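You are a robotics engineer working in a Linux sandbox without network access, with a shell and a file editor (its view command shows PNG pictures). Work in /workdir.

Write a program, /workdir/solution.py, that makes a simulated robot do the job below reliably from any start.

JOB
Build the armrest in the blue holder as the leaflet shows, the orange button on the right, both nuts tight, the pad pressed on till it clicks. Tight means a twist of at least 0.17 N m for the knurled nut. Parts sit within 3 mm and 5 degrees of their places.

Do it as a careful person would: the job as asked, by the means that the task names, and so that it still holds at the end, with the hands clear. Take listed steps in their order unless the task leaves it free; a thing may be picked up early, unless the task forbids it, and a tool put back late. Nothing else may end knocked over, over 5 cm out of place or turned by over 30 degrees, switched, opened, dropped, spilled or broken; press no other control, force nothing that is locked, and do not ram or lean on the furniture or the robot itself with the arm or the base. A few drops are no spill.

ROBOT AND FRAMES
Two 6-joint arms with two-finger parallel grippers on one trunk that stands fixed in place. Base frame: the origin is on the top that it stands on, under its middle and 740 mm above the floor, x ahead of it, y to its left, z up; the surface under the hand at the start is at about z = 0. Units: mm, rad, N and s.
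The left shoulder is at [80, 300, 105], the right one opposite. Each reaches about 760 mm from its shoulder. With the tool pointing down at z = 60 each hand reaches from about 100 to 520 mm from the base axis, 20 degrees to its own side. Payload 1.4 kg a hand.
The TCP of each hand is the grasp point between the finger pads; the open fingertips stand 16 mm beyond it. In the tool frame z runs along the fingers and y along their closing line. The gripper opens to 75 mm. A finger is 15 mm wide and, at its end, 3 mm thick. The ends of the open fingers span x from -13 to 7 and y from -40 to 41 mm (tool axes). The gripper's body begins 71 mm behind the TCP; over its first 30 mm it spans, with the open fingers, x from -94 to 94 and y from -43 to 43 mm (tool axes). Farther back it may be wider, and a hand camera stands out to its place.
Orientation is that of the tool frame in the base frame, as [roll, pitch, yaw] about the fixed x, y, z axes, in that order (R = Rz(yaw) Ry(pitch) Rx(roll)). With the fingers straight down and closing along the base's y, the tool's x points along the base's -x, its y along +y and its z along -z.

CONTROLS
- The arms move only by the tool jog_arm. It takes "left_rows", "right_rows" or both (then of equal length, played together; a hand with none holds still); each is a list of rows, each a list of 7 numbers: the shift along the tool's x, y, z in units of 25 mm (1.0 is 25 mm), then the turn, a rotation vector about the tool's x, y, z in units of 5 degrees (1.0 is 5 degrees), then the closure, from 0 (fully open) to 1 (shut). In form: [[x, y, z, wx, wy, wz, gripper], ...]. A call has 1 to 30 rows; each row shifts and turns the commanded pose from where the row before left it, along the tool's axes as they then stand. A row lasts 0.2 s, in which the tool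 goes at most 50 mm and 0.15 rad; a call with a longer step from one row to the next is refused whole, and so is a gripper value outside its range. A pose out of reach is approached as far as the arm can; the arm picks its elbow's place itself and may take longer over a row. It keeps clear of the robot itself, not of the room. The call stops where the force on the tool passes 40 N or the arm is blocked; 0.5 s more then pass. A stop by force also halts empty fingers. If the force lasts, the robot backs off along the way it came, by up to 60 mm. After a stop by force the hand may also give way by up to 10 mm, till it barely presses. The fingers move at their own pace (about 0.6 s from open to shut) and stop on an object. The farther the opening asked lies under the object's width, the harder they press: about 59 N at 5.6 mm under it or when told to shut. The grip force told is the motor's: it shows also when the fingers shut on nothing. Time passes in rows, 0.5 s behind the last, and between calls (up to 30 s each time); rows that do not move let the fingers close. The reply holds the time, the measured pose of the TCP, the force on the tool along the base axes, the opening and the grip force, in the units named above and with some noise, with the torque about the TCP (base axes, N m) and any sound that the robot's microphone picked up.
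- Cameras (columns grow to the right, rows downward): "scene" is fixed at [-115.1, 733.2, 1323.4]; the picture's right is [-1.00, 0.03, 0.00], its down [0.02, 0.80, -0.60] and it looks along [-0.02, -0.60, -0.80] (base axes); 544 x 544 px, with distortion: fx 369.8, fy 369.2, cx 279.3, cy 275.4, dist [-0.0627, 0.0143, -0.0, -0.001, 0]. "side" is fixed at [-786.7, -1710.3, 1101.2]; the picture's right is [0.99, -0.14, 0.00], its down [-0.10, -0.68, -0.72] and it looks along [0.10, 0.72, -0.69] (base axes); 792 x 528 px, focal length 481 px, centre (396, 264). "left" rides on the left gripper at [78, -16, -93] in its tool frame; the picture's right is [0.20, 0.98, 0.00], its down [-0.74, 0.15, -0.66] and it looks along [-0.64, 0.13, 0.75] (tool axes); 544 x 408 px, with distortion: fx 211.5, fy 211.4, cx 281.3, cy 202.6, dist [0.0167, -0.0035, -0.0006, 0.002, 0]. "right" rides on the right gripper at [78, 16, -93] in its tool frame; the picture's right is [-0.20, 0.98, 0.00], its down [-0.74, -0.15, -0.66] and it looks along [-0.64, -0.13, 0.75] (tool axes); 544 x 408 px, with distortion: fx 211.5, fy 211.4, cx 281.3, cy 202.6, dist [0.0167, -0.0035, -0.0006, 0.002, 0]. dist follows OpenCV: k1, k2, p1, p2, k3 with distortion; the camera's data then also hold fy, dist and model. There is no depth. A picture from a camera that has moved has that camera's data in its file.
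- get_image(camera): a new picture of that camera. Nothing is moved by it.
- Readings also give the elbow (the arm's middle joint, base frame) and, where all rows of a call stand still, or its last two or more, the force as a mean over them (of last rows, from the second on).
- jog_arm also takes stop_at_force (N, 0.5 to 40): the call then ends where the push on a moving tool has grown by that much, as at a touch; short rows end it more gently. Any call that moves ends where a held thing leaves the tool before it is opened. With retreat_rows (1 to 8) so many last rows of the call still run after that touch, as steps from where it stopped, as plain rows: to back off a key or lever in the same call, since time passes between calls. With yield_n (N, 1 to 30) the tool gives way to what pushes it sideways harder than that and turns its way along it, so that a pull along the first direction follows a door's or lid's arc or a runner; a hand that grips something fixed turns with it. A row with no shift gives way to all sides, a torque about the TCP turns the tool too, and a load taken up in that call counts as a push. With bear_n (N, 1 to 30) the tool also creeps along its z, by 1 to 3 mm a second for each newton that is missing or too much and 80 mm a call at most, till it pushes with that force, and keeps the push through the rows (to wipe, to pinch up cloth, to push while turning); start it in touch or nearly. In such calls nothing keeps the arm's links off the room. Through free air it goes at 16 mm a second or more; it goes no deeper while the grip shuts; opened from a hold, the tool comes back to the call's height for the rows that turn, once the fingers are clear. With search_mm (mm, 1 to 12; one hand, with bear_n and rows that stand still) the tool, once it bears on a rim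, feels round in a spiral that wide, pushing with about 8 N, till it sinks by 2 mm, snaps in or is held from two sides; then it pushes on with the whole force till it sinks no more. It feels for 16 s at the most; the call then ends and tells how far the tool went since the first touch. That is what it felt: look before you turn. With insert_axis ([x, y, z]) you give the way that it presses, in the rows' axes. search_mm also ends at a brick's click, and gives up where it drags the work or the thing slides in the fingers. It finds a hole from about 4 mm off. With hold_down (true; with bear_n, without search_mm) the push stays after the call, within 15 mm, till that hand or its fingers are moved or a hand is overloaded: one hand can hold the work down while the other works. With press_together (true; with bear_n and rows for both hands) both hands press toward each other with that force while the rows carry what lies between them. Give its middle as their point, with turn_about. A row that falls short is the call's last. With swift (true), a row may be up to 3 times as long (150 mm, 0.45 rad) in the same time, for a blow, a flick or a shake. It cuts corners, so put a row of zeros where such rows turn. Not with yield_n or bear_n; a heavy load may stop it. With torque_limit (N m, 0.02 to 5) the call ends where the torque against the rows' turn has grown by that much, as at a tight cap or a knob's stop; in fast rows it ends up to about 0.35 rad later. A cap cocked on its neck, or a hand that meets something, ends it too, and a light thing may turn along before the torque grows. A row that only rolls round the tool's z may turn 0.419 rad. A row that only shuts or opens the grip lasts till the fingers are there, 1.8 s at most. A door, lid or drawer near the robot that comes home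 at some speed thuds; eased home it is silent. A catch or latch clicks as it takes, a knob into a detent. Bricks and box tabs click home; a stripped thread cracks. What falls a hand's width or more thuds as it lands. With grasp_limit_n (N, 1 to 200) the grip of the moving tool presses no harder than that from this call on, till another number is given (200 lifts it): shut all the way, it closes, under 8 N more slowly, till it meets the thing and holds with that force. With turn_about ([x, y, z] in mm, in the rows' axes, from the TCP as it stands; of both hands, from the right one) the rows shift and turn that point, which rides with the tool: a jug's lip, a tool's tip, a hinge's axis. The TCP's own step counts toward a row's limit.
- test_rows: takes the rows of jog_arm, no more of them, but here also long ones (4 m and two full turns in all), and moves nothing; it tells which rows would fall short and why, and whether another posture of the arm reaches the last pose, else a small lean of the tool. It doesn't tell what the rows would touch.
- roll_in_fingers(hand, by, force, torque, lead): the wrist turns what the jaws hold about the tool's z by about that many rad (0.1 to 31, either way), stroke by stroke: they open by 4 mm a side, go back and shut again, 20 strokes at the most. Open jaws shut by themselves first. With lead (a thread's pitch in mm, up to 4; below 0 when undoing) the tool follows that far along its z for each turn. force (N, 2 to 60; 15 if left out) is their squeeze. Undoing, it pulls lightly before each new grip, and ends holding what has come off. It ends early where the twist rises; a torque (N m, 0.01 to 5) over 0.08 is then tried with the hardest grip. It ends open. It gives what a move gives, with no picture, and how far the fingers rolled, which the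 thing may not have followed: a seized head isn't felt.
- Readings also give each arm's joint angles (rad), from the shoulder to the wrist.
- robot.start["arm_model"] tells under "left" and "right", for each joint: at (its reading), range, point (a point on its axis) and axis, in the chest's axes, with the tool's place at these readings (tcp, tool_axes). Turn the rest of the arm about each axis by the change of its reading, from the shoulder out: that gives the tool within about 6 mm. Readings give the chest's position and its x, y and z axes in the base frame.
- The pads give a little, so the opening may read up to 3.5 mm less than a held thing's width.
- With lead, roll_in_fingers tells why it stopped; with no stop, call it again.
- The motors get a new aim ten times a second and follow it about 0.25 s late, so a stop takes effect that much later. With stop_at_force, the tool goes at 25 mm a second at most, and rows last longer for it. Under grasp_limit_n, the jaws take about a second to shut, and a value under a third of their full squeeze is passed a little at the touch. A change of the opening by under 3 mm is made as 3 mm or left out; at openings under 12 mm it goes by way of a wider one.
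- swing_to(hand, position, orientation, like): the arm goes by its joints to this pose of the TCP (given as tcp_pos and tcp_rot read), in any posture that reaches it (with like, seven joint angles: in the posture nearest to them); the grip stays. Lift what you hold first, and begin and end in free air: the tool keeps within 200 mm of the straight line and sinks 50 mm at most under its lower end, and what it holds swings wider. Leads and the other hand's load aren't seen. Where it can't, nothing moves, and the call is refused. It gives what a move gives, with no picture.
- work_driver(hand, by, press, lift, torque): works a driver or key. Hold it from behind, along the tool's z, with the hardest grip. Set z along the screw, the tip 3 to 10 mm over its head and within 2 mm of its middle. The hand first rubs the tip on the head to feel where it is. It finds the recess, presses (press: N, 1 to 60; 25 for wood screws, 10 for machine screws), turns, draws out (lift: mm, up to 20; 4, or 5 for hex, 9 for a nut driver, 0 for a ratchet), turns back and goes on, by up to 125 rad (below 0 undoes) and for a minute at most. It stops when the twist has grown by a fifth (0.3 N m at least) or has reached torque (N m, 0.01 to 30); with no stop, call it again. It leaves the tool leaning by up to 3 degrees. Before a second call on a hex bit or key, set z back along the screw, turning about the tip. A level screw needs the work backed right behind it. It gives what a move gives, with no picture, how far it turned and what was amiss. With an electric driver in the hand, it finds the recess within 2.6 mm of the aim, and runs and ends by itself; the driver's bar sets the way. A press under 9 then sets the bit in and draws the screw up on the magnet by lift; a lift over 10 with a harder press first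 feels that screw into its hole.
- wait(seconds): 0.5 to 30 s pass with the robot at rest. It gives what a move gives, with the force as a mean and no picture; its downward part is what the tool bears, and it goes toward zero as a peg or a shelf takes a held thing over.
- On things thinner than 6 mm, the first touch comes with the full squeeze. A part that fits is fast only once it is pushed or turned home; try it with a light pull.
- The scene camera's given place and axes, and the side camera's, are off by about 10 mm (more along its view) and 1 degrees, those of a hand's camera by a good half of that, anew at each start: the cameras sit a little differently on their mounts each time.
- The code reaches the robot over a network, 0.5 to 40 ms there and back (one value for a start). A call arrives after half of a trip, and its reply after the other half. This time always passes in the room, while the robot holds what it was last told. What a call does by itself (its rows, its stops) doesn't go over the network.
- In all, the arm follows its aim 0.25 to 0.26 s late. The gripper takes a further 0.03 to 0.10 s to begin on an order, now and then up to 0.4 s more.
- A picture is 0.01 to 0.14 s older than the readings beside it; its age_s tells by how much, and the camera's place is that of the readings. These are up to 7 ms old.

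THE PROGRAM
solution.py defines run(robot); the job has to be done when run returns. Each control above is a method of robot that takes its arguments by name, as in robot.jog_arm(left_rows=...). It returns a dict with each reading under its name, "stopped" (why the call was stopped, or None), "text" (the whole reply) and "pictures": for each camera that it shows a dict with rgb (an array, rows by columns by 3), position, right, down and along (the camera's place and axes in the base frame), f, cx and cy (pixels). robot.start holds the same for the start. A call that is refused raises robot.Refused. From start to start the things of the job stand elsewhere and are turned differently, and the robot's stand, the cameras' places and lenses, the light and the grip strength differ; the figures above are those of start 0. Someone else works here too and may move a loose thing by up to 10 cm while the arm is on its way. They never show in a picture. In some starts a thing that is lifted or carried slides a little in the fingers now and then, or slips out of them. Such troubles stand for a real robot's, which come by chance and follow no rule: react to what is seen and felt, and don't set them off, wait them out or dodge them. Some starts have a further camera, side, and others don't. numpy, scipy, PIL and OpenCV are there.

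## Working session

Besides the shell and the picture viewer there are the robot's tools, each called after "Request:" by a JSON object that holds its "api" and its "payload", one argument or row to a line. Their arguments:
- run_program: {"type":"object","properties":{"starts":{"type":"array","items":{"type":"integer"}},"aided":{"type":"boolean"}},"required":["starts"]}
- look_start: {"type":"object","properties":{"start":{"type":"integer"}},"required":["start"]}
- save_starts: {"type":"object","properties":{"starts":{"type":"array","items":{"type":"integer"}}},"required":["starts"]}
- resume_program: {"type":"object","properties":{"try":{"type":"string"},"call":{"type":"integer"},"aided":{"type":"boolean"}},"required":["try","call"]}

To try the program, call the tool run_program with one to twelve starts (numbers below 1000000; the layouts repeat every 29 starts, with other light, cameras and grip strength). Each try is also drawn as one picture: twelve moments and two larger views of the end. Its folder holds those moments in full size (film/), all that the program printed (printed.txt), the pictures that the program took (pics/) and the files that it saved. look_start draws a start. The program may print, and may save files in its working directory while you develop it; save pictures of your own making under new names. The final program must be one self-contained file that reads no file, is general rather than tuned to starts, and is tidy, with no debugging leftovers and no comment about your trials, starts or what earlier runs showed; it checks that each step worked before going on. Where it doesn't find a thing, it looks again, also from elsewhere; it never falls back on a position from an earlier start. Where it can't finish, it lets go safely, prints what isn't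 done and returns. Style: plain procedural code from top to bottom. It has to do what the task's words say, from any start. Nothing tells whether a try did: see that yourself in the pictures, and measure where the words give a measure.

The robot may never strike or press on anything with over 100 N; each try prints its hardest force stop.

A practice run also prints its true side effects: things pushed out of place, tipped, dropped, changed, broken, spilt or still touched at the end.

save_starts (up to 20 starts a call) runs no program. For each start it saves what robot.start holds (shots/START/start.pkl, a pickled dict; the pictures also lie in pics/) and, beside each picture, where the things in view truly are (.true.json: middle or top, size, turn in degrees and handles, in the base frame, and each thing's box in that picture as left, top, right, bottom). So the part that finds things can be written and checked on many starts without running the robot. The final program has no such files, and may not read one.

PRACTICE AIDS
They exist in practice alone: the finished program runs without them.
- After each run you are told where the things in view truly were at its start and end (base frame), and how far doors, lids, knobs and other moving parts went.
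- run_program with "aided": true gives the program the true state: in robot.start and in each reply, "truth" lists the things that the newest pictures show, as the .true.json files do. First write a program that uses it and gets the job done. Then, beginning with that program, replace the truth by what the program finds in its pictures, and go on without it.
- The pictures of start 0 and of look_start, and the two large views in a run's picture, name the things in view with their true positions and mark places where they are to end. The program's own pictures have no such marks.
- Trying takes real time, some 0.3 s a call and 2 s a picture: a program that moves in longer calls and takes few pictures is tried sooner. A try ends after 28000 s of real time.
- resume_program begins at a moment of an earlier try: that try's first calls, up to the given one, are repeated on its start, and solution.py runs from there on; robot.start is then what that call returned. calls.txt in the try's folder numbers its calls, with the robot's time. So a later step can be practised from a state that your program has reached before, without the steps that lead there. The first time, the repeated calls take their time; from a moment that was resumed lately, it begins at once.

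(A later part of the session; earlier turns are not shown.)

```bash
cd /workdir; cat src/g_plan.py; cat src/k_job.py
```

```text
# ---------------------------------------------------------------- choosing grips

BACK_OFF, RISKY = 42., 30.
SIGHT_LINE = np.linspace(CAMERA_PLACE, (0, 0, 12), 15)[5:-2]
SPARES = np.array([18., 12., 6.])  # by how much the fingers open beyond a part: the widest that there is room for
SWING_LOAD = 2.  # kg mm about the closing line that cost one unit, since they make a part swing in the fingers


def opening_for(width, spare=SPARES[0]):
    return min(width + spare, FULL_OPENING)


def backed(T, by=BACK_OFF):
    """The tool drawn back along its fingers."""
    return shifted(T, -by * T[..., :3, 2])


def spun(shape, pose):
    """All poses in which the shape looks the same, along a new last batch axis."""
    return pose[..., None, :, :] @ frame(R=turn(2, np.arange(shape.spins) * 2 * np.pi / shape.spins))


def ease(room, radii):
    """The room round spheres as a share of what they should have: little for a fingertip, more for the bulk."""
    return (room / np.minimum(1 + .6 * radii, 12)).min(-1)


def grips(shape):
    """The ways to grip a shape that stay clear of it: a table of hand, width, dislike and tool pose on the shape."""
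    found, closing = [], (turn(2, -np.pi / 2), np.eye(3), turn(0, np.pi / 2))
    for hand, place in itertools.product(HANDS, shape.sites):
        flips = (0, np.pi) if shape.spins == 1 or place.axis == 2 else (0,)
        leans = np.arange(72 // (shape.spins if place.axis == 2 else 1)) * 5 * DEG
        R = np.concatenate([closing[place.axis] @ turn(2, flip) @ turn(1, leans) for flip in flips])
        holds, balls = frame(place.point - R @ (-1, 0, place.bite), R), hand_balls(hand, opening_for(place.width))
        centres = carry(np.array([holds, backed(holds, BACK_OFF / 2), backed(holds)]), balls[:, :3])
        clear = ease(depth(shape.pieces, centres) - balls[:, 3], balls[:, 3]).min(0)
        found += [(hand, place.width, place.dislike + 1 / min(room, 1), hold)
                  for room, hold in zip(clear, holds) if room > .5]
    return np.array(found, [("hand", "U5"), ("width", float), ("dislike", float), ("hold", float, (4, 4))])


def along_path(tools, path):
    """The tool poses drawn back and raised by each pair of distances on the path, along a new first axis."""
    return np.array([shifted(backed(tools, back), UP * rise) for back, rise in path])


def awkwardness(hand, tools, path, opening, things, mass=0.):
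    """A cost for the path at each tool pose: over RISKY if it is barely within reach or clear, infinite if it is not.

    It costs more if the mass makes the arm sag far, if the camera's view is barred or if the hand was stopped there.
    """
    flat = tools.reshape(-1, 4, 4)
    cost = np.full(len(flat), np.inf)
    able = np.flatnonzero(carry(flat, np.array([(86., 0, -104), (-80, 0, -72)]))[..., 2].min(1) > 18)
    able = able[joint_margin(hand, solve_joints(hand, flat[able])) > 0]
    for batch in np.array_split(able, len(able) // 300 + 1):
        q = solve_joints(hand, along_path(flat[batch], path))
        margin = joint_margin(hand, q).min(0)
        batch, q, margin = batch[margin > .03], q[:, margin > .03], margin[margin > .03]
        centres, radii = arm_balls(hand, q, opening)
        room = ease(room_to(things, centres, radii), radii).min(0)
        clear = room > .2
        room = np.minimum(room[clear], robot_room(hand, q[:, clear], centres[:, clear], radii, PARKED).min(0) / 20)
        risk = RISKY * (room < .45) + RISKY * (margin[clear] < .06)
        sag = mass / 9.81e-3 * (load_torque(hand, q[0, clear], np.array([0, 0, 0, 1.])) ** 2 / STIFFNESS).sum(-1)
        blind = room_to(things, carry(flat[batch[clear]], SIGHT_LINE * (1, MIRROR[hand], 1)), 3., -np.inf).min(-1) < 0
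        cramp = 1 / room.clip(.1, 1.5) + .15 / margin[clear].clip(None, .35)
        cost[batch[clear]] = np.where(room > .2, cramp + risk + (sag / 40) ** 4 + 3 * blind, np.inf)
    marks = np.array([(0., 0, 0), (0, 0, -80), (0, 60, 0)])
    for stop in state.arms[hand].stops:
        cost[able] += 6 * np.exp(-(norm(carry(flat[able], marks) - carry(stop, marks)).max(-1) / 80) ** 2)
    return cost.reshape(tools.shape[:-2])


def hold_costs(shape, choices, poses, things, rise=40., spare=SPARES[0]):
    """The cost of each grip for a shape at these poses and their likes, if it comes from or goes up by rise."""
    path, likes = ((0, 0), (BACK_OFF / 2, 0), (BACK_OFF, 0), (0, rise / 2), (0, rise)), spun(shape, poses)
    levers = np.cross(choices["hold"][:, :3, 1], shape.centre - carry(choices["hold"], (0, 0, 5))[:, 0])
    costs = abs(likes[..., 2, :3] @ levers.T) * shape.mass / SWING_LOAD
    for hand, width in np.unique(choices[["hand", "width"]]):
        same = (choices["hand"] == hand) & (choices["width"] == width)
        tools = likes[..., None, :, :] @ choices["hold"][same]
        costs[..., same] += awkwardness(hand, tools, path, opening_for(width, spare), things, shape.mass)
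    return costs


def seat_costs(shape, choices, goal, things, rise):
    """The cost of each grip at the seat, where the fingers may have to open less than usual."""
    wide, narrow = (hold_costs(shape, choices, goal, things, rise, spare).min(0) for spare in SPARES[[0, -1]])
    return np.minimum(wide, narrow + 6)


def free_spots(thing, count, kinds):
    """Random poses for the thing on free parts of the table, in the ways to rest that have these numbers."""
    rests, kinds = np.array(thing.shape.rests), state.rng.choice(kinds, 24 * count)
    places = state.rng.uniform((130, -450, 0), (540, 450, 0), (len(kinds), 3))
    poses = frame(places, turn(2, state.rng.uniform(0, 2 * np.pi, len(kinds)))) @ rests[kinds]
    outlines = carry(poses, thing.shape.outline[::3])
    room = np.minimum(room_to(standing(thing) + FOOT_PLATES, outlines, 0., -np.inf),
                      room_to([state.things["holder"]], outlines, 14., -np.inf))
    on_table = depth([state.table], outlines[..., :2]).max(-1) < -10
    return poses[on_table & (room.min(-1) > 25) & (norm(outlines[..., :2]).min(-1) > 100)][:count]


def stopovers(thing, choices, ends, things, count):
    """Free spots at which a grip that suits one end of the move (given by its costs there) suits the spot, too."""
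    like_now = rest_like(thing.shape, thing.pose)
    spots, chosen = free_spots(thing, count * 6, [0, like_now, *range(len(thing.shape.rests) if like_now else 1)]), []
    for costs in ends:
        able = np.flatnonzero(costs < costs.min() + RISKY / 2)
        few = choices[state.rng.permutation(able)[:max(3, 24 // thing.shape.spins)]]
        chosen += list(np.argsort(hold_costs(thing.shape, few, spots, things).min((1, 2)))[:count // 2])
    return list(spots[np.unique(chosen)])


def new_move(shape, choice, costs, goal):
    """A move with that grip, on whichever of the shape's like sides costs least; the last one has no goal."""
    hold = spun(shape, np.eye(4))[costs.argmin()] @ choice["hold"]
    return SimpleNamespace(hand=str(choice["hand"]), width=choice["width"], hold=hold, goal=goal)


def plan_move(thing, goal, rise, later):
    """The first move of the easiest way to the goal, which may lead over places where the thing is gripped anew.

    If the things as they will stand later are given, the thing is only to be set aside until then.
    """
    shape, choices, now = thing.shape, grips(thing.shape), standing(thing)
    always = now + [other for other in later if not any(other is present for present in now)]
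    taking = hold_costs(shape, choices, thing.pose, now)
    poses, costs = [thing.pose, goal], [taking.min(0), seat_costs(shape, choices, goal, later or now, rise)]
    if not np.isfinite(np.min(costs, 1)).all():
        raise Trouble(f"no hand can take the {thing.name} to its seat")
    for count, enough in ((0, 8), (30, 14), (50, 24), (80, 45), (120, np.inf)):
        if count:
            spots = stopovers(thing, choices, costs[:2], always, count // (4 if shape.spins == ROUND else 1))
            spots += state.stopovers.pop(thing.name, [])
            for first in range(0, len(spots), 10):
                costs += list(hold_costs(shape, choices, np.array(spots[first:first + 10]), always).min(1))
            poses += spots
        table = np.array(costs)
        moves = np.array([(row + table + choices["dislike"]).min(1) for row in table])
        moves[1, 0] += np.inf if later else 0
        lengths, onward = dijkstra(moves, indices=1, return_predecessors=True)
        if lengths[0] < enough:
            break
    else:
        raise Trouble(f"no grip on the {thing.name} leads to its seat")
    best = (table[0] + table[onward[0]] + choices["dislike"]).argmin()
    state.stopovers[thing.name] = [poses[onward[onward[0]]]] if onward[onward[0]] > 1 else []
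    return new_move(shape, choices[best], taking[:, best], poses[onward[0]] if onward[0] > 1 else None)


def plan_tipping(thing, goal, rise):
    """The move that lays the thing on its side where it is easiest to take on to the goal, its other end up."""
    shape, choices, things = thing.shape, grips(thing.shape), standing(thing)
    taking, seating = hold_costs(shape, choices, thing.pose, things), seat_costs(shape, choices, goal, things, rise)
    spots, costs = free_spots(thing, 24, [1]), []
    for spot in spots:
        down, up = hold_costs(shape, choices, np.array([spot, half_turned(shape, spot, axis=0)]), things).min(1)
        costs.append(taking.min(0) + choices["dislike"] + down + min((up + choices["dislike"] + seating).min(), RISKY))
    if not np.isfinite(costs).any():
        raise Trouble(f"no hand can lay the {thing.name} on its side")
    spot, best = np.unravel_index(np.argmin(costs), np.shape(costs))
    print("  tipping", np.min(costs), spots[spot][:3, 3], choices[best]["hand"], choices[best]["hold"][2, :3])  #DBG
    return new_move(shape, choices[best], taking[:, best], spots[spot])


# ---------------------------------------------------------------- pressing a part home

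FINGERTIP, PRESS_OPENING = np.array([5., 0., 15.6]), 8.


def press(thing, point, forces):
    """Presses down on a point of the thing with the fingertips, ever harder until it clicks; returns whether it did."""
    leans, yaws = (angles.ravel() * DEG for angles in np.meshgrid((25, 32, 40, 50, 60), np.arange(0, 360, 10)))
    R = pointing(yaws, leans)
    tools = frame(carry(thing.pose, point) - R @ FINGERTIP, R)
    costs = np.array([awkwardness(hand, tools, ((0, 4), (0, 16)), PRESS_OPENING, standing(thing)) + leans
                      for hand in HANDS])
    if not np.isfinite(costs.min()):
        raise Trouble(f"no hand can press on the {thing.name}")
    side, best = np.unravel_index(costs.argmin(), costs.shape)
    hand, tool, clicks = HANDS[side], tools[best], state.clicks
    park(OTHER[hand])
    set_fingers(hand, PRESS_OPENING)
    travel(hand, solve_joints(hand, shifted(tool, UP * 15)))
    steer(hand, shifted(tool, UP * 3), GRIP_TOLERANCE)
    low, tip, pushing = motor_angles(hand, solve_joints(hand, shifted(tool, UP * -2))), carry(tool, FINGERTIP), 0
    for force in (0, *forces):
        ramp = np.linspace(-UP * pushing, -UP * force, 4)[1:]
        stopped = drive(hand, np.array([low] * 3), free=False, forces=ramp, at=tip)
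        pushing = 0 if stopped else force
        print("  press", force, state.reading[hand + "_ft_force"], gap(tool, state.arms[hand].pose)[:3], state.clicks - clicks)  #DBG
        if stopped or state.clicks > clicks:
            break
    if pushing:
        drive(hand, np.array([low] * 4), free=False, forces=np.linspace(-UP * pushing, 0, 5)[1:], at=tip)
    glide(hand, gap(state.arms[hand].pose, shifted(tool, UP * 15)))
    return state.clicks > clicks


# ---------------------------------------------------------------- the job

def step(name, base, place, turned, entry, play, stop, ahead=0):
    """A part's seat on its base. The two meet entry mm above the seat, with that much play; the hand lets go at stop.

    Where the base is open to the front, the part enters it that far ahead.
    """
    return SimpleNamespace(name=name, base=base, seat=frame(place, turn(2, turned * DEG)), entry=entry, play=play,
                           stop=stop, ahead=ahead)


STEPS = {step.name: step for step in (
    step("bracket", "holder", (0, 0, 11.7), 0, entry=31, play=1.1, stop=0, ahead=1.5),
    step("sleeve", "bracket", (0, 0, 48), -90, entry=117, play=1., stop=28),
    step("column", "bracket", (0, 0, 88), -90, entry=77, play=1., stop=41),
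    step("button", "column", (BUTTON_X, 0, 79), 0, entry=22, play=1.5, stop=5),
    step("spring", "button", (0, 0, 30), 0, entry=7.2, play=1., stop=1.5),
    step("cover", "column", (0, 0, 97.7), 0, entry=37.3, play=.9, stop=1),
    step("first nut", "column", (STUD_X, 0, 130), 0, entry=5, play=.7, stop=0),
    step("second nut", "column", (-STUD_X, 0, 130), 0, entry=5, play=.7, stop=0),
    step("pad", "cover", (0, 0, 21.6), 0, entry=16.7, play=1., stop=-.5))}


def seat_of(name):
    """Where the part is to go."""
    step = STEPS[name]
    base_is_loose = step.base in STEPS and step.base not in state.fitted
    return (seat_of(step.base) if base_is_loose else state.things[step.base].pose) @ step.seat


def approach_of(name):
    """Where the hand lets go of a part, and from how far above it comes."""
    step = STEPS[name]
    return shifted(seat_of(name), UP * step.stop), step.entry + 12 - step.stop


def scene_at(name):
    """The other things as they will stand when this part's turn comes."""
    due = [earlier for earlier in list(STEPS)[:list(STEPS).index(name)] if earlier not in state.fitted]
    return [new_thing(thing.name, seat_of(thing.name)) if thing.name in due else thing
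            for thing in standing(state.things[name])]


def turn_over(nut):
    """Stands a nut on its rim on the table, so that it can be taken anew with its other face up."""
    move = plan_tipping(nut, *approach_of(nut.name))
    pick_up(nut, move)
    set_on_table(move.hand, move.goal)
    nut.pose = half_turned(nut.shape, nut.pose, axis=0)


def take_up(name, aside):
    """Picks a loose part up; returns the hand if the grip suits the seat, or else sets the part down elsewhere."""
    thing = state.things[name]
    off = (thing.pose - seat_of(name))[:3, 3]
    if KINDS[name] == "nut" and norm(off + THREAD_LENGTH * UP) < 3.5:
        print(f"The {name} has slid down its stud and is turned over.")
        return turn_over(thing)
    move = plan_move(thing, *approach_of(name), scene_at(name) if aside else [])
    print("move", name, move.hand, move.width, None if move.goal is None else move.goal[:3, 3], move.hold[2, :3])  #DBG
    pick_up(thing, move)
    if move.goal is None:
        return move.hand
    return set_on_table(move.hand, move.goal)


def risk_of(thing, things):
    """The cost of the easiest grip on a loose part, where it stands or at its seat, whichever is worse."""
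    choices, (goal, rise) = grips(thing.shape), approach_of(thing.name)
    return max(hold_costs(thing.shape, choices, thing.pose, things).min(),
               seat_costs(thing.shape, choices, goal, things, rise).min())


def in_the_way(name):
    """The name of a loose part that has to be moved first, since it hinders this one or would be shut in later."""
    thing = state.things[name]
    loose = [other for other in standing(thing) if other.name in STEPS and other.name not in state.fitted]
    path = shifted(seat_of(name), UP * np.linspace(0, STEPS[name].entry + 12, 4)[:, None])
    hindered = risk_of(thing, standing(thing)) > RISKY
    for other in loose:
        choices = grips(other.shape)
        now, later = (hold_costs(other.shape, choices, other.pose, things).min()
                      for things in (standing(other), scene_at(other.name)))
        on_path = room_to([other], carry(path, thing.shape.outline), 0., -np.inf).min() < 12
        if np.isfinite(now) and (on_path or later > now + RISKY
                                 or hindered and risk_of(thing, standing(thing, other)) < RISKY):
            return other.name
    return None


def pin_is_covered(shots):
    """Whether the button's pin looks much paler than its head, as it does with the spring round it."""
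    button, redness = state.things["button"], []
    for points in (circle(0, 0, 34.5, 3), circle(0, 0, 27, 25)):
        views = [(shot, *project(shot, carry(button.pose, points))) for shot in shots]
        colours = [sample(colours_of(shot), pixels[None])[0, seen] for shot, pixels, seen in views]
        redness.append(np.median(np.vstack(colours)[:, 1]))
    print("  pin", redness)  #DBG
    return redness[0] < .6 * redness[1]


def is_seated(step, released):
    """Looks whether a part that was let go of in that pose has come to rest on its seat."""
    base, seats = state.things[step.base], spun(SHAPES[KINDS[step.name]], seat_of(step.name))
    seat = inverse(base.pose) @ seats[(seats[:, :3, 0] @ released[:3, 0]).argmax()]
    thing = new_thing(step.name, base.pose @ seat)
    remember(thing)
    for hand in (None, *sorted(HANDS, key=lambda hand: norm(base.pose[:3, 3] - FOOT[hand]))):
        thing.pose = base.pose @ seat
        outline = carry(thing.pose, thing.shape.outline)
        shots = look_over(hand, outline, (120, 220), 3, thing) if hand else [take(side) for side in HANDS]
        fit_at_assembly(shots, thing, (2, 2, 4, 1, 1, 1), fresh=True)
        off, (shown, length) = gap(base.pose @ step.seat, thing.pose)[:3], support(shots, thing)
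        print("  seated", step.name, off, np.array((shown, length)))  #DBG
        in_place = length > 3 * thing.shape.reach and norm(off) < 3
        if in_place and (pin_is_covered(shots) if thing.shape.coiled else shown > .52):
            thing.pose = base.pose @ seat
            return True
    forget(thing, [thing.pose[:3, 3]])
    return False


def fit_part(step):
    """Puts a part on its seat; after a mishap it is put down or sought, and taken anew."""
    moves_left, fittings_left = 24, 6
    while moves_left and fittings_left:
        hand, moves_left = None, moves_left - 1
        for name in list(state.missing):
            seek(name)
        try:
            inspect(step.name)
            obstacle = in_the_way(step.name)
            if obstacle:
                inspect(obstacle)
            hand = take_up(obstacle or step.name, aside=bool(obstacle))
            if hand:
                thing, fittings_left = state.arms[hand].load, fittings_left - 1
                checkpoint(step.name + "_held")  #DBG
                guide_on(hand, step)
        except Trouble as trouble:
            print(f"Trying again: {trouble}.")
            empty_hands()
        if hand and norm((thing.pose - seat_of(step.name))[:2, 3]) < 25 and is_seated(step, thing.pose):
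            state.fitted.append(step.name)
            return
    raise Trouble(f"the {step.name} could not be fitted")


def empty_hands():
    """Puts down whatever a hand holds."""
    for hand in HANDS * 4:
        try:
            if state.arms[hand].load:
                put_down(hand)
        except Trouble as trouble:
            print(f"Trying again: {trouble}.")
    if any(arm.load for arm in state.arms.values()):
        raise Trouble("a part cannot be put down")


def press_pad():
    """Presses the pad, in the middle and at its ends, until it clicks; if it does not, it is put on anew."""
    for tries_left in (2, 1, 0):
        for x in (0, 60, -60, 0):
            try:
                if press(state.things["pad"], (x, 0, 31), (12, 19, 25, 30, 35, 40)):
                    return
            except Trouble as trouble:
                print(f"Trying again: {trouble}.")
        if tries_left:
            state.fitted.remove("pad")
            fit_part(STEPS["pad"])
    raise Trouble("the pad does not click")


def withdraw():
    """Puts down whatever is still held and takes both arms out of the way."""
    for action, *arguments in [(empty_hands,)] + [(park, hand) for hand in HANDS * 2]:
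        try:
            action(*arguments)
        except Trouble as trouble:
            print(f"While withdrawing: {trouble}.")


def run(robot):
    connect(robot)
    to_do = list(STEPS)
    try:
        survey()
        for step in STEPS.values():
            fit_part(step)
            if KINDS[step.name] == "nut":
                tighten(state.things[step.name])
            if step.name == "pad":
                press_pad()
            to_do.remove(step.name)
            print(f"Done: the {step.name}.")
    except Trouble as trouble:
        print(f"Stopped because {trouble}. Not done: {', '.join(to_do)}.")
    withdraw()
```

```bash
cd /workdir; cat src/e_see.py
```

```text
# ---------------------------------------------------------------- pictures

OPPONENT = np.array([[.33, .34, .33], [.8, -.8, 0], [.4, .4, -.8]], np.float32)
FREE_ROWS, NEAR = 275, 125.


def camera_place(picture):
    axes = np.array([picture["right"], picture["down"], picture["along"]], float).T
    return frame(picture["position"], Rotation.from_matrix(axes).as_matrix())


def stance_of(hand):
    """A record of how the arm stands; its drift is what the pictures add to the joint readings."""
    arm = state.arms[hand]
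    moved = abs(arm.stance.motors - arm.motors).max() if arm.stance else np.inf
    if moved > .0015 or abs(arm.stance.opening - arm.opening) > 1:
        arm.stance = SimpleNamespace(hand=hand, motors=arm.motors, way=arm.way, opening=arm.opening, burden=arm.burden,
                                     drift=arm.stance.drift if moved < .35 else np.zeros(6))
    return arm.stance


def place_shot(shot):
    """Works out where the tools and the camera were when the picture was taken."""
    for stance in shot.stances.values():
        stance.q = true_angles(stance.hand, stance.motors, stance.way, stance.burden)
        stance.pose = nudged(linkage(stance.hand, stance.q)[2], stance.drift)
    arm = state.arms[shot.hand]
    shot.pose = shot.stances[shot.hand].pose @ nudged(arm.mount, arm.errors[MOUNT])
    return shot


def tones_of(rgb):
    """Brightness and two colour contrasts, with the grain smoothed."""
    return cv2.GaussianBlur(rgb.astype(np.float32) @ OPPONENT.T, (0, 0), .6)


def take(hand):
    """A picture from this hand's camera."""
    picture = state.robot.get_image(camera=hand)["pictures"][hand]
    arm = state.arms[hand]
    arm.motors = solve_joints(hand, camera_place(picture) @ inverse(arm.mount), as_read=True)
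    stance_of(hand).motors = arm.motors
    rgb = picture["rgb"][:FREE_ROWS + 10].copy()
    return place_shot(SimpleNamespace(hand=hand, rgb=rgb, tones=tones_of(rgb), maps={}, lens=arm.lens, dist=arm.dist,
                                      size=arm.size, stances={h: stance_of(h) for h in HANDS}))


def project(shot, points):
    """The pixels of points, and which of them lie in the usable part of the picture."""
    x, y, z = np.moveaxis((points - shot.pose[:3, 3]) @ shot.pose[:3, :3], -1, 0)
    x, y = x / np.maximum(z, 1), y / np.maximum(z, 1)
    k1, k2, p1, p2, k3 = shot.dist
    r2 = np.minimum(x * x + y * y, 3.5)
    gain = 1 + r2 * (k1 + r2 * (k2 + r2 * k3))
    u = shot.lens[0, 2] + shot.lens[0, 0] * (x * gain + 2 * p1 * x * y + p2 * (r2 + 2 * x * x))
    v = shot.lens[1, 2] + shot.lens[1, 1] * (y * gain + 2 * p2 * x * y + p1 * (r2 + 2 * y * y))
    return np.stack([u, v], -1), (z > 25) & (u > 3) & (u < shot.size[1] - 4) & (v > 3) & (v < FREE_ROWS)


def sample(image, pixels):
    """The image's values at rows of pixels."""
    return cv2.remap(image, pixels.astype(np.float32), None, cv2.INTER_LINEAR, borderMode=cv2.BORDER_REPLICATE)


def fingers(stance):
    return [SimpleNamespace(shape=FINGERS[side], pose=frame((0, side * stance.opening / 2, 0)), hand=stance.hand)
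            for side in (1, -1)]


def pose_in(shot, thing):
    return thing.pose if thing.hand is None else shot.stances[thing.hand].pose @ thing.pose


def hidden_by(shape, pose, eye, points, swell):
    """Which points the solid, grown by swell, hides from the eye."""
    eye, points = carry(inverse(pose), eye), carry(inverse(pose), points)
    hidden = np.zeros(len(points), bool)
    near = distance_to_sight(shape.middle[None], eye, points)[:, 0] < shape.reach + 3
    for planes in shape.pieces if near.any() else ():
        start = points[near] @ planes[:, :3].T + planes[:, 3] - swell
        change = planes[:, :3] @ eye + planes[:, 3] - swell - start
        crossing = -start / np.where(abs(change) < 1e-9, 1e-9, change)
        hidden[near] |= (np.where(change < 0, crossing, 0).max(1).clip(0) <
                         np.where(change >= 0, crossing, 1).min(1).clip(None, 1))
    return hidden


def distance_to_sight(centres, eye, points):
    """The distances of the centres (columns) from the lines of sight to the points (rows)."""
    rays, centres = points - eye, centres - eye
    share = (rays @ centres.T / (rays ** 2).sum(1)[:, None]).clip(0, 1)
    return norm(centres - share[..., None] * rays[:, None])


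def unhidden(shot, points, things, own=None):
    """Which points the camera sees past the robot and those things."""
    eye, far = shot.pose[:3, 3], shot.stances[OTHER[shot.hand]]
    seen = project(shot, points)[1]
    for other in fingers(shot.stances[shot.hand]) + fingers(far) + FOOT_PLATES + things:
        if seen.any() and not (other.shape is own and other.hand):
            swell = 1.2 if other.hand else .3
            seen[seen] = ~hidden_by(other.shape, pose_in(shot, other), eye, points[seen], swell)
    centres, radii = arm_balls(far.hand, far.q, far.opening)
    bulk = np.vstack([np.c_[centres, radii][radii > 13]] + FIXTURES)
    seen[seen] = (distance_to_sight(bulk[:, :3], eye, points[seen]) > bulk[:, 3] * .85).all(1)
    return seen


def visible_edges(shot, thing):
    """The numbers of the thing's edge points that show in the picture, and which of them are on its outline."""
    shape, pose, eye = thing.shape, pose_in(shot, thing), shot.pose[:3, 3]
    sight = unit(carry(inverse(pose), eye) - shape.at)
    first, second = (shape.n1 * sight).sum(1) > 0, (shape.n2 * sight).sum(1) > 0
    index = np.flatnonzero(np.where(shape.sharp, first | second, first != second))
    points = carry(pose, shape.at[index])
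    seen = unhidden(shot, points, [other for other in state.things.values() if other is not thing], shape)
    seen[seen] = ~hidden_by(shape, pose, eye, points[seen], -.35)
    index = index[seen]
    return index, ((first != second) | shape.on_rim)[index]


def slopes_of(shot):
    """How the tones change from column to column and from row to row."""
    return [cv2.Sobel(shot.tones, -1, *order, scale=1 / 8) for order in ((1, 0), (0, 1))]


def busy_map(shot, glinting):
    """Where the picture is full of fine lines, as on a coil of wire; against the table some of them glint."""
    if "busy" not in shot.maps:
        brightness = shot.tones[..., 0] + 60
        small, middling, large = (cv2.getStructuringElement(cv2.MORPH_ELLIPSE, (size, size)) for size in (3, 5, 7))
        slopes = sum((slope ** 2).sum(-1) for slope in slopes_of(shot)) / brightness ** 2
        ridges = cv2.morphologyEx(np.log(brightness), cv2.MORPH_TOPHAT, large) ** 2
        lines = cv2.erode(cv2.morphologyEx(slopes / (slopes + .035 ** 2), cv2.MORPH_CLOSE, middling), small)
        glints = cv2.dilate(cv2.morphologyEx(ridges / (ridges + .07 ** 2), cv2.MORPH_CLOSE, large), small)
        shot.maps["busy"] = {False: lines, True: np.minimum(lines, glints)}
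    return shot.maps["busy"][glinting]


def match_edges(shot, thing, index, reach):
    """Looks up to reach pixels across each edge point for the picture's edge; for very near ones, pixels are coarse."""
    shape, pose = thing.shape, pose_in(shot, thing)
    points = carry(pose, shape.at[index])
    pixels, *moved = project(shot, points + np.r_[np.zeros((1, 3)), np.eye(3) * .1][:, None])[0]
    motion = (np.stack(moved, -1) - pixels[..., None]) * 10
    along = (motion @ (shape.along[index] @ pose[:3, :3].T)[..., None])[..., 0]
    size = np.minimum(norm(along) * shape.length[index], 6) / 6
    along = unit(along)
    across = along[:, ::-1] * (1, -1)
    steps = np.arange(-2 * reach - 3, 2 * reach + 4) / 2
    coarse = np.maximum(NEAR / norm(points - shot.pose[:3, 3]), 1)[:, None]
    line = pixels[:, None] + steps[:, None] * (across * coarse)[:, None]
    image = busy_map(shot, bool(pose[2, 3] < 20)) if shape.coiled else shot.tones
    before, middle, after = (sample(image, line + side * along[:, None]) for side in (-1.2, 0, 1.2))
    profile = (before + middle + after) / 3
    if shape.coiled:
        outward = np.sign((across * (pixels - project(shot, carry(pose, shape.middle))[0])).sum(1))
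        contrast, level = (profile[:, :-2] - profile[:, 2:]) * outward[:, None], 4.
    else:
        contrast = norm(profile[:, 2:] - profile[:, :-2]) - .2 * norm(after - before)[:, 1:-1]
        level = profile[:, 2:-2, 0] + 60
    low, peak, high = contrast[:, :-2], contrast[:, 1:-1], contrast[:, 2:]
    offsets = steps[2:-2] + .25 * (low - high) / np.minimum(low - 2 * peak + high, -1e-6)
    strength = np.where((peak >= low) & (peak > high), peak.clip(0), 0) / level
    belief = strength ** 2 / (strength ** 2 + .028 ** 2)
    best = np.arange(len(index)), (belief * np.exp(-2 * (steps[2:-2] / (reach + .5)) ** 2)).argmax(1)
    return SimpleNamespace(points=points, pixels=pixels, pull=(across[:, None] @ motion)[:, 0] / coarse, size=size,
                           offset=offsets[best].clip(-reach - 1, reach + 1), belief=belief[best])


def support(shots, thing, holes_only=False):
    """The share of the thing's visible outline that the pictures bear out, and that outline's length in pixels."""
    good = total = 0.
    for shot in shots:
        index, outline = visible_edges(shot, thing)
        outline &= thing.shape.on_rim[index] | (not holes_only)
        if outline.any():
            match = match_edges(shot, thing, index[outline], 2)
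            good += match.size @ (match.belief * np.exp(-match.offset ** 2 / 2.5))
            total += match.size.sum()
    return good / max(total, 1e-6), total * 6


def about(point, R=np.eye(3)):
    """Turns a nudge about the point, given in the axes R, into a twist about the base's origin."""
    M = np.kron(np.eye(2), R)
    M[:3, 3:] = np.cross(point, R.T).T
    return M


def common_features(shots):
    """For each two pictures that show the same small features, the cameras' rays to them."""
    sift, features, ties = cv2.SIFT_create(700, contrastThreshold=.02), [], []
    for shot in shots:
        spots, marks = sift.detectAndCompute(cv2.cvtColor(shot.rgb[:FREE_ROWS], cv2.COLOR_RGB2GRAY), None)
        if len(spots) > 8:
            flat = cv2.undistortPoints(np.array([[spot.pt] for spot in spots]) - .25, shot.lens, shot.dist)[:, 0]
            features.append((shot, unit(np.c_[flat, np.ones(len(flat))]), np.sqrt(marks / marks.sum(1, keepdims=True))))
    for (first, a, marks_a), (second, b, marks_b) in itertools.combinations(features, 2):
        unlike = 1 - marks_a @ marks_b.T
        best, (least, next_least) = unlike.argmin(1), np.partition(unlike, 1, 1)[:, :2].T
        good = (least < .55 * next_least) & (unlike.argmin(0)[best] == np.arange(len(a))) & (norm(a - b[best]) > .02)
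        if good.sum() > 5:
            ties.append((first, second, a[good], b[best[good]]))
    return ties


def ray_misses(first, second, a, b):
    """By how many pixels the rays of two cameras miss each other, and how that changes with a twist of the first."""
    (a, moment_a), (b, moment_b) = [(rays @ T[:3, :3].T, np.cross(T[:3, 3], rays @ T[:3, :3].T))
                                    for rays, T in ((a, first.pose), (b, second.pose))]
    base = second.pose[:3, 3] - first.pose[:3, 3]
    scale = first.lens[0, 0] / np.sqrt((np.cross(base, a) ** 2 + np.cross(base, b) ** 2).sum(1) + 400)
    change = np.c_[np.cross(a, b), np.cross(a, moment_b) + np.cross(moment_a, b)]
    return -(a * moment_b + b * moment_a).sum(1) * scale, change * scale[:, None]


def fit(shots, things, spreads, reaches=(8, 5, 3, 2, 2), drift=(.7, .15), ties=None, blind=.01):
    """Moves the things' edge models onto the pictures; spreads tell how far (mm, degrees) each pose may be off.

    A thing's size in a picture tells its distance to within blind mm. With ties, the arms are calibrated as well.
    """
    calibrate = ties is not None
    stances = list({id(s): s for shot in shots for s in shot.stances.values()}.values())
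    blocks = {id(item): slice(6 * i, 6 * i + 6) for i, item in enumerate(list(things) + stances)}
    count = 6 * len(blocks)
    error_blocks = {hand: slice(count + 30 * i, count + 30 * i + 30) for i, hand in enumerate(HANDS)}
    units = np.repeat((1, DEG), 3)
    stiffness = np.concatenate([np.multiply(s, units) for s in spreads] + [np.repeat(drift, 3) * units] * len(stances)
                               + [ERROR_SPREAD] * 2 * calibrate) ** -2.
    guesses, drifts = [thing.pose for thing in things], [stance.drift * (not calibrate) for stance in stances]
    pairs = [(shot, thing) for shot in shots
             for thing in list(things) + (fingers(shot.stances[shot.hand]) if calibrate else [])]

    def tool_motion(stance):
        M = np.zeros((6, len(stiffness)))
        M[:, blocks[id(stance)]] = about(stance.pose[:3, 3])
        if calibrate:
            J = jacobian(stance.hand, stance.q, np.zeros(3))
            load = own_weight(stance.hand, stance.motors, stance.burden)
            M[:, error_blocks[stance.hand]] = np.hstack([J, J * load, J * stance.way, 0 * J, about(FOOT[stance.hand])])
        return M

    def camera_motion(shot):
        M = tool_motion(shot.stances[shot.hand])
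        if calibrate:
            M[:, error_blocks[shot.hand]][:, MOUNT] = about(shot.pose[:3, 3], shot.stances[shot.hand].pose[:3, :3])
        return M

    def add(offsets, J, M, weight, sight=np.zeros(3)):
        width = max(reach / 2, 1.)
        weight, nearing = weight / (1 + (offsets / width) ** 2) ** 2 / width, J[:, :3] @ sight
        weighted = J.T * weight
        weighted -= np.outer(weighted @ nearing, weight * nearing) / (weight @ nearing ** 2 + blind ** -2)
        H[:] += M.T @ (weighted @ J) @ M
        b[:] += M.T @ (weighted @ offsets)

    for round_number, reach in enumerate(reaches):
        cameras = {id(shot): camera_motion(place_shot(shot)) for shot in shots}
        if round_number in (0, len(reaches) - 2):
            edges = [visible_edges(shot, thing)[0] for shot, thing in pairs]
        H = np.diag(stiffness)
        b = -stiffness * np.concatenate([gap(guess, thing.pose) for guess, thing in zip(guesses, things)]
                                        + [stance.drift - usual for usual, stance in zip(drifts, stances)]
                                        + [state.arms[hand].errors - USUAL_ERRORS for hand in HANDS] * calibrate)
        for tie in ties or ():
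            add(*ray_misses(*tie), cameras[id(tie[0])] - cameras[id(tie[1])], .3)
        for (shot, thing), index in zip(pairs, edges):
            if len(index) < 4:
                continue
            parent = shot.stances.get(thing.hand)
            M = (tool_motion(parent) if parent else 0) - cameras[id(shot)]
            if id(thing) in blocks:
                axes = parent.pose[:3, :3] if parent else np.eye(3)
                M[:, blocks[id(thing)]] = about(pose_in(shot, thing)[:3, 3], axes)
            match = match_edges(shot, thing, index, reach)
            add(match.offset, np.c_[match.pull, np.cross(match.points, match.pull)], M,
                match.size * match.belief * (1 if id(thing) in blocks else .3),
                unit(match.points.mean(0) - shot.pose[:3, 3]))
        step = np.linalg.solve(H, b)
        for thing in things:
            thing.pose = nudged(thing.pose, step[blocks[id(thing)]])
        for stance in stances:
            stance.drift = stance.drift + step[blocks[id(stance)]]
        for hand in HANDS * calibrate:
            state.arms[hand].errors = state.arms[hand].errors + step[error_blocks[hand]]
    for shot in shots:
        place_shot(shot)


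def edge_maps(shot, blur):
    """For eight directions, how much more of an edge runs across them at each pixel than round about."""
    if blur not in shot.maps:
        dx, dy = (slope / (shot.tones[..., :1] + 60) for slope in slopes_of(shot))
        xx, xy, yy = (dx * dx).sum(-1), (dx * dy).sum(-1), (dy * dy).sum(-1)
        direction = np.arctan2(2 * xy, xx - yy)
        belief = (xx + yy) / (xx + yy + .028 ** 2)
        maps = [belief * np.cos(direction - np.float32(k * np.pi / 4)).clip(0) ** 2 for k in range(8)]
        maps = [cv2.GaussianBlur(m, (0, 0), blur) - cv2.GaussianBlur(m, (0, 0), 3 * blur) for m in maps]
        shot.maps[blur] = (np.array(maps) * 100 * blur).round().clip(-127, 127).astype(np.int8)
    return shot.maps[blur]


def edge_scores(shot, thing, index, poses, blur):
    """How well those edge points of the thing meet the picture's edges, for each of many poses."""
    shape, parent = thing.shape, shot.stances[thing.hand].pose if thing.hand else np.eye(4)
    pixels, seen = project(shot, carry(parent @ poses, shape.at[index]))
    along = project(shot, carry(parent @ poses, shape.at[index] + shape.along[index]))[0] - pixels
    sector = np.round(np.arctan2(along[..., 0], -along[..., 1]) * 8 / np.pi).astype(int) % 8
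    column, row = np.moveaxis(np.round(pixels).astype(int) * seen[..., None], -1, 0)
    sizes = np.minimum(norm(along) * shape.length[index], 6)
    return (edge_maps(shot, blur)[sector, row, column] * seen * sizes).sum(-1)


def evolve(poses, pivot, spread, scores):
    """Scatters poses about a point of the shape, ever more finely round the best; returns the best and its score."""
    for score, (count, share, kept) in zip(scores, ((1500, 1, 25), (400, .25, 8), (400, .08, 1))):
        parents = poses[np.arange(count) % len(poses)]
        scatter = state.rng.normal(size=(count, 6)) * spread * np.repeat((1, DEG), 3) * share
        at = parents[:, :3, :3] @ pivot + parents[:, :3, 3]
        changes = frame(at + scatter[:, :3], Rotation.from_rotvec(scatter[:, 3:]).as_matrix())
        poses = np.vstack([poses, changes @ shifted(parents, -at)])
        merits = score(poses)
        poses = poses[np.argsort(-merits)[:kept]]
    return poses[0], merits.max()


def comb(shots, thing, spread):
    """Leaves the thing at that pose round its own whose edges match best."""
    edges = [visible_edges(shot, thing)[0] for shot in shots]
    edges = [index[::len(index) // 90 + 1] for index in edges]
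    pivot = inverse(thing.pose)[:3, 3] if thing.hand else thing.shape.middle

    def score(poses, blur):
        return sum(edge_scores(shot, thing, index, poses, blur) for shot, index in zip(shots, edges))

    thing.pose = evolve(thing.pose[None], pivot, spread, [partial(score, blur=blur) for blur in (3.5, 1.8, 1.)])[0]


def align(shot, things, span=7.):
    """Shifts the camera, or the other hand if that holds them, by up to span until the things match best."""
    sight = unit(carry(pose_in(shot, things[0]), things[0].shape.middle) - shot.pose[:3, 3])
    across = unit(np.cross(sight, shot.pose[:3, 1]))
    steps = np.stack(np.meshgrid(*[np.linspace(-1, 1, 17)] * 2, np.linspace(-.7, .7, 5)), -1).reshape(-1, 3)
    shifts, score = span * steps @ np.array([across, np.cross(sight, across), sight]), 0
    for thing in things:
        index, axes = visible_edges(shot, thing)[0], shot.stances[thing.hand].pose[:3, :3] if thing.hand else np.eye(3)
        stride = len(index) // 200 + 1
        score += stride * edge_scores(shot, thing, index[::stride], shifted(thing.pose, shifts @ axes), 1.4)
    best = shifts[((score.clip(0) + 200) / (3 + norm(steps) ** 2)).argmax()]
    stance = shot.stances[things[0].hand or shot.hand]
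    stance.drift = stance.drift + np.r_[best if things[0].hand else -best, 0, 0, 0]
    place_shot(shot)


def recover(shots, thing, spread, wide_spread, guesses, good):
    """Fits one thing; while the pictures bear that out poorly, combs round other guesses. Keeps the best support."""
    fit(shots, [thing], [spread])
    best = support(shots, thing)[0], thing.pose
    for guess, enough in zip(guesses, [good] * 2 + [good - .15] * len(guesses)):
        if best[0] < enough:
            thing.pose = guess
            comb(shots, thing, wide_spread)
            fit(shots, [thing], [spread], reaches=(4, 3, 2, 2))
            shown, length = support(shots, thing)
            best = max(best, (shown * length / (length + 8) - .06, thing.pose), key=lambda pair: pair[0])
    thing.support, thing.pose = best
```

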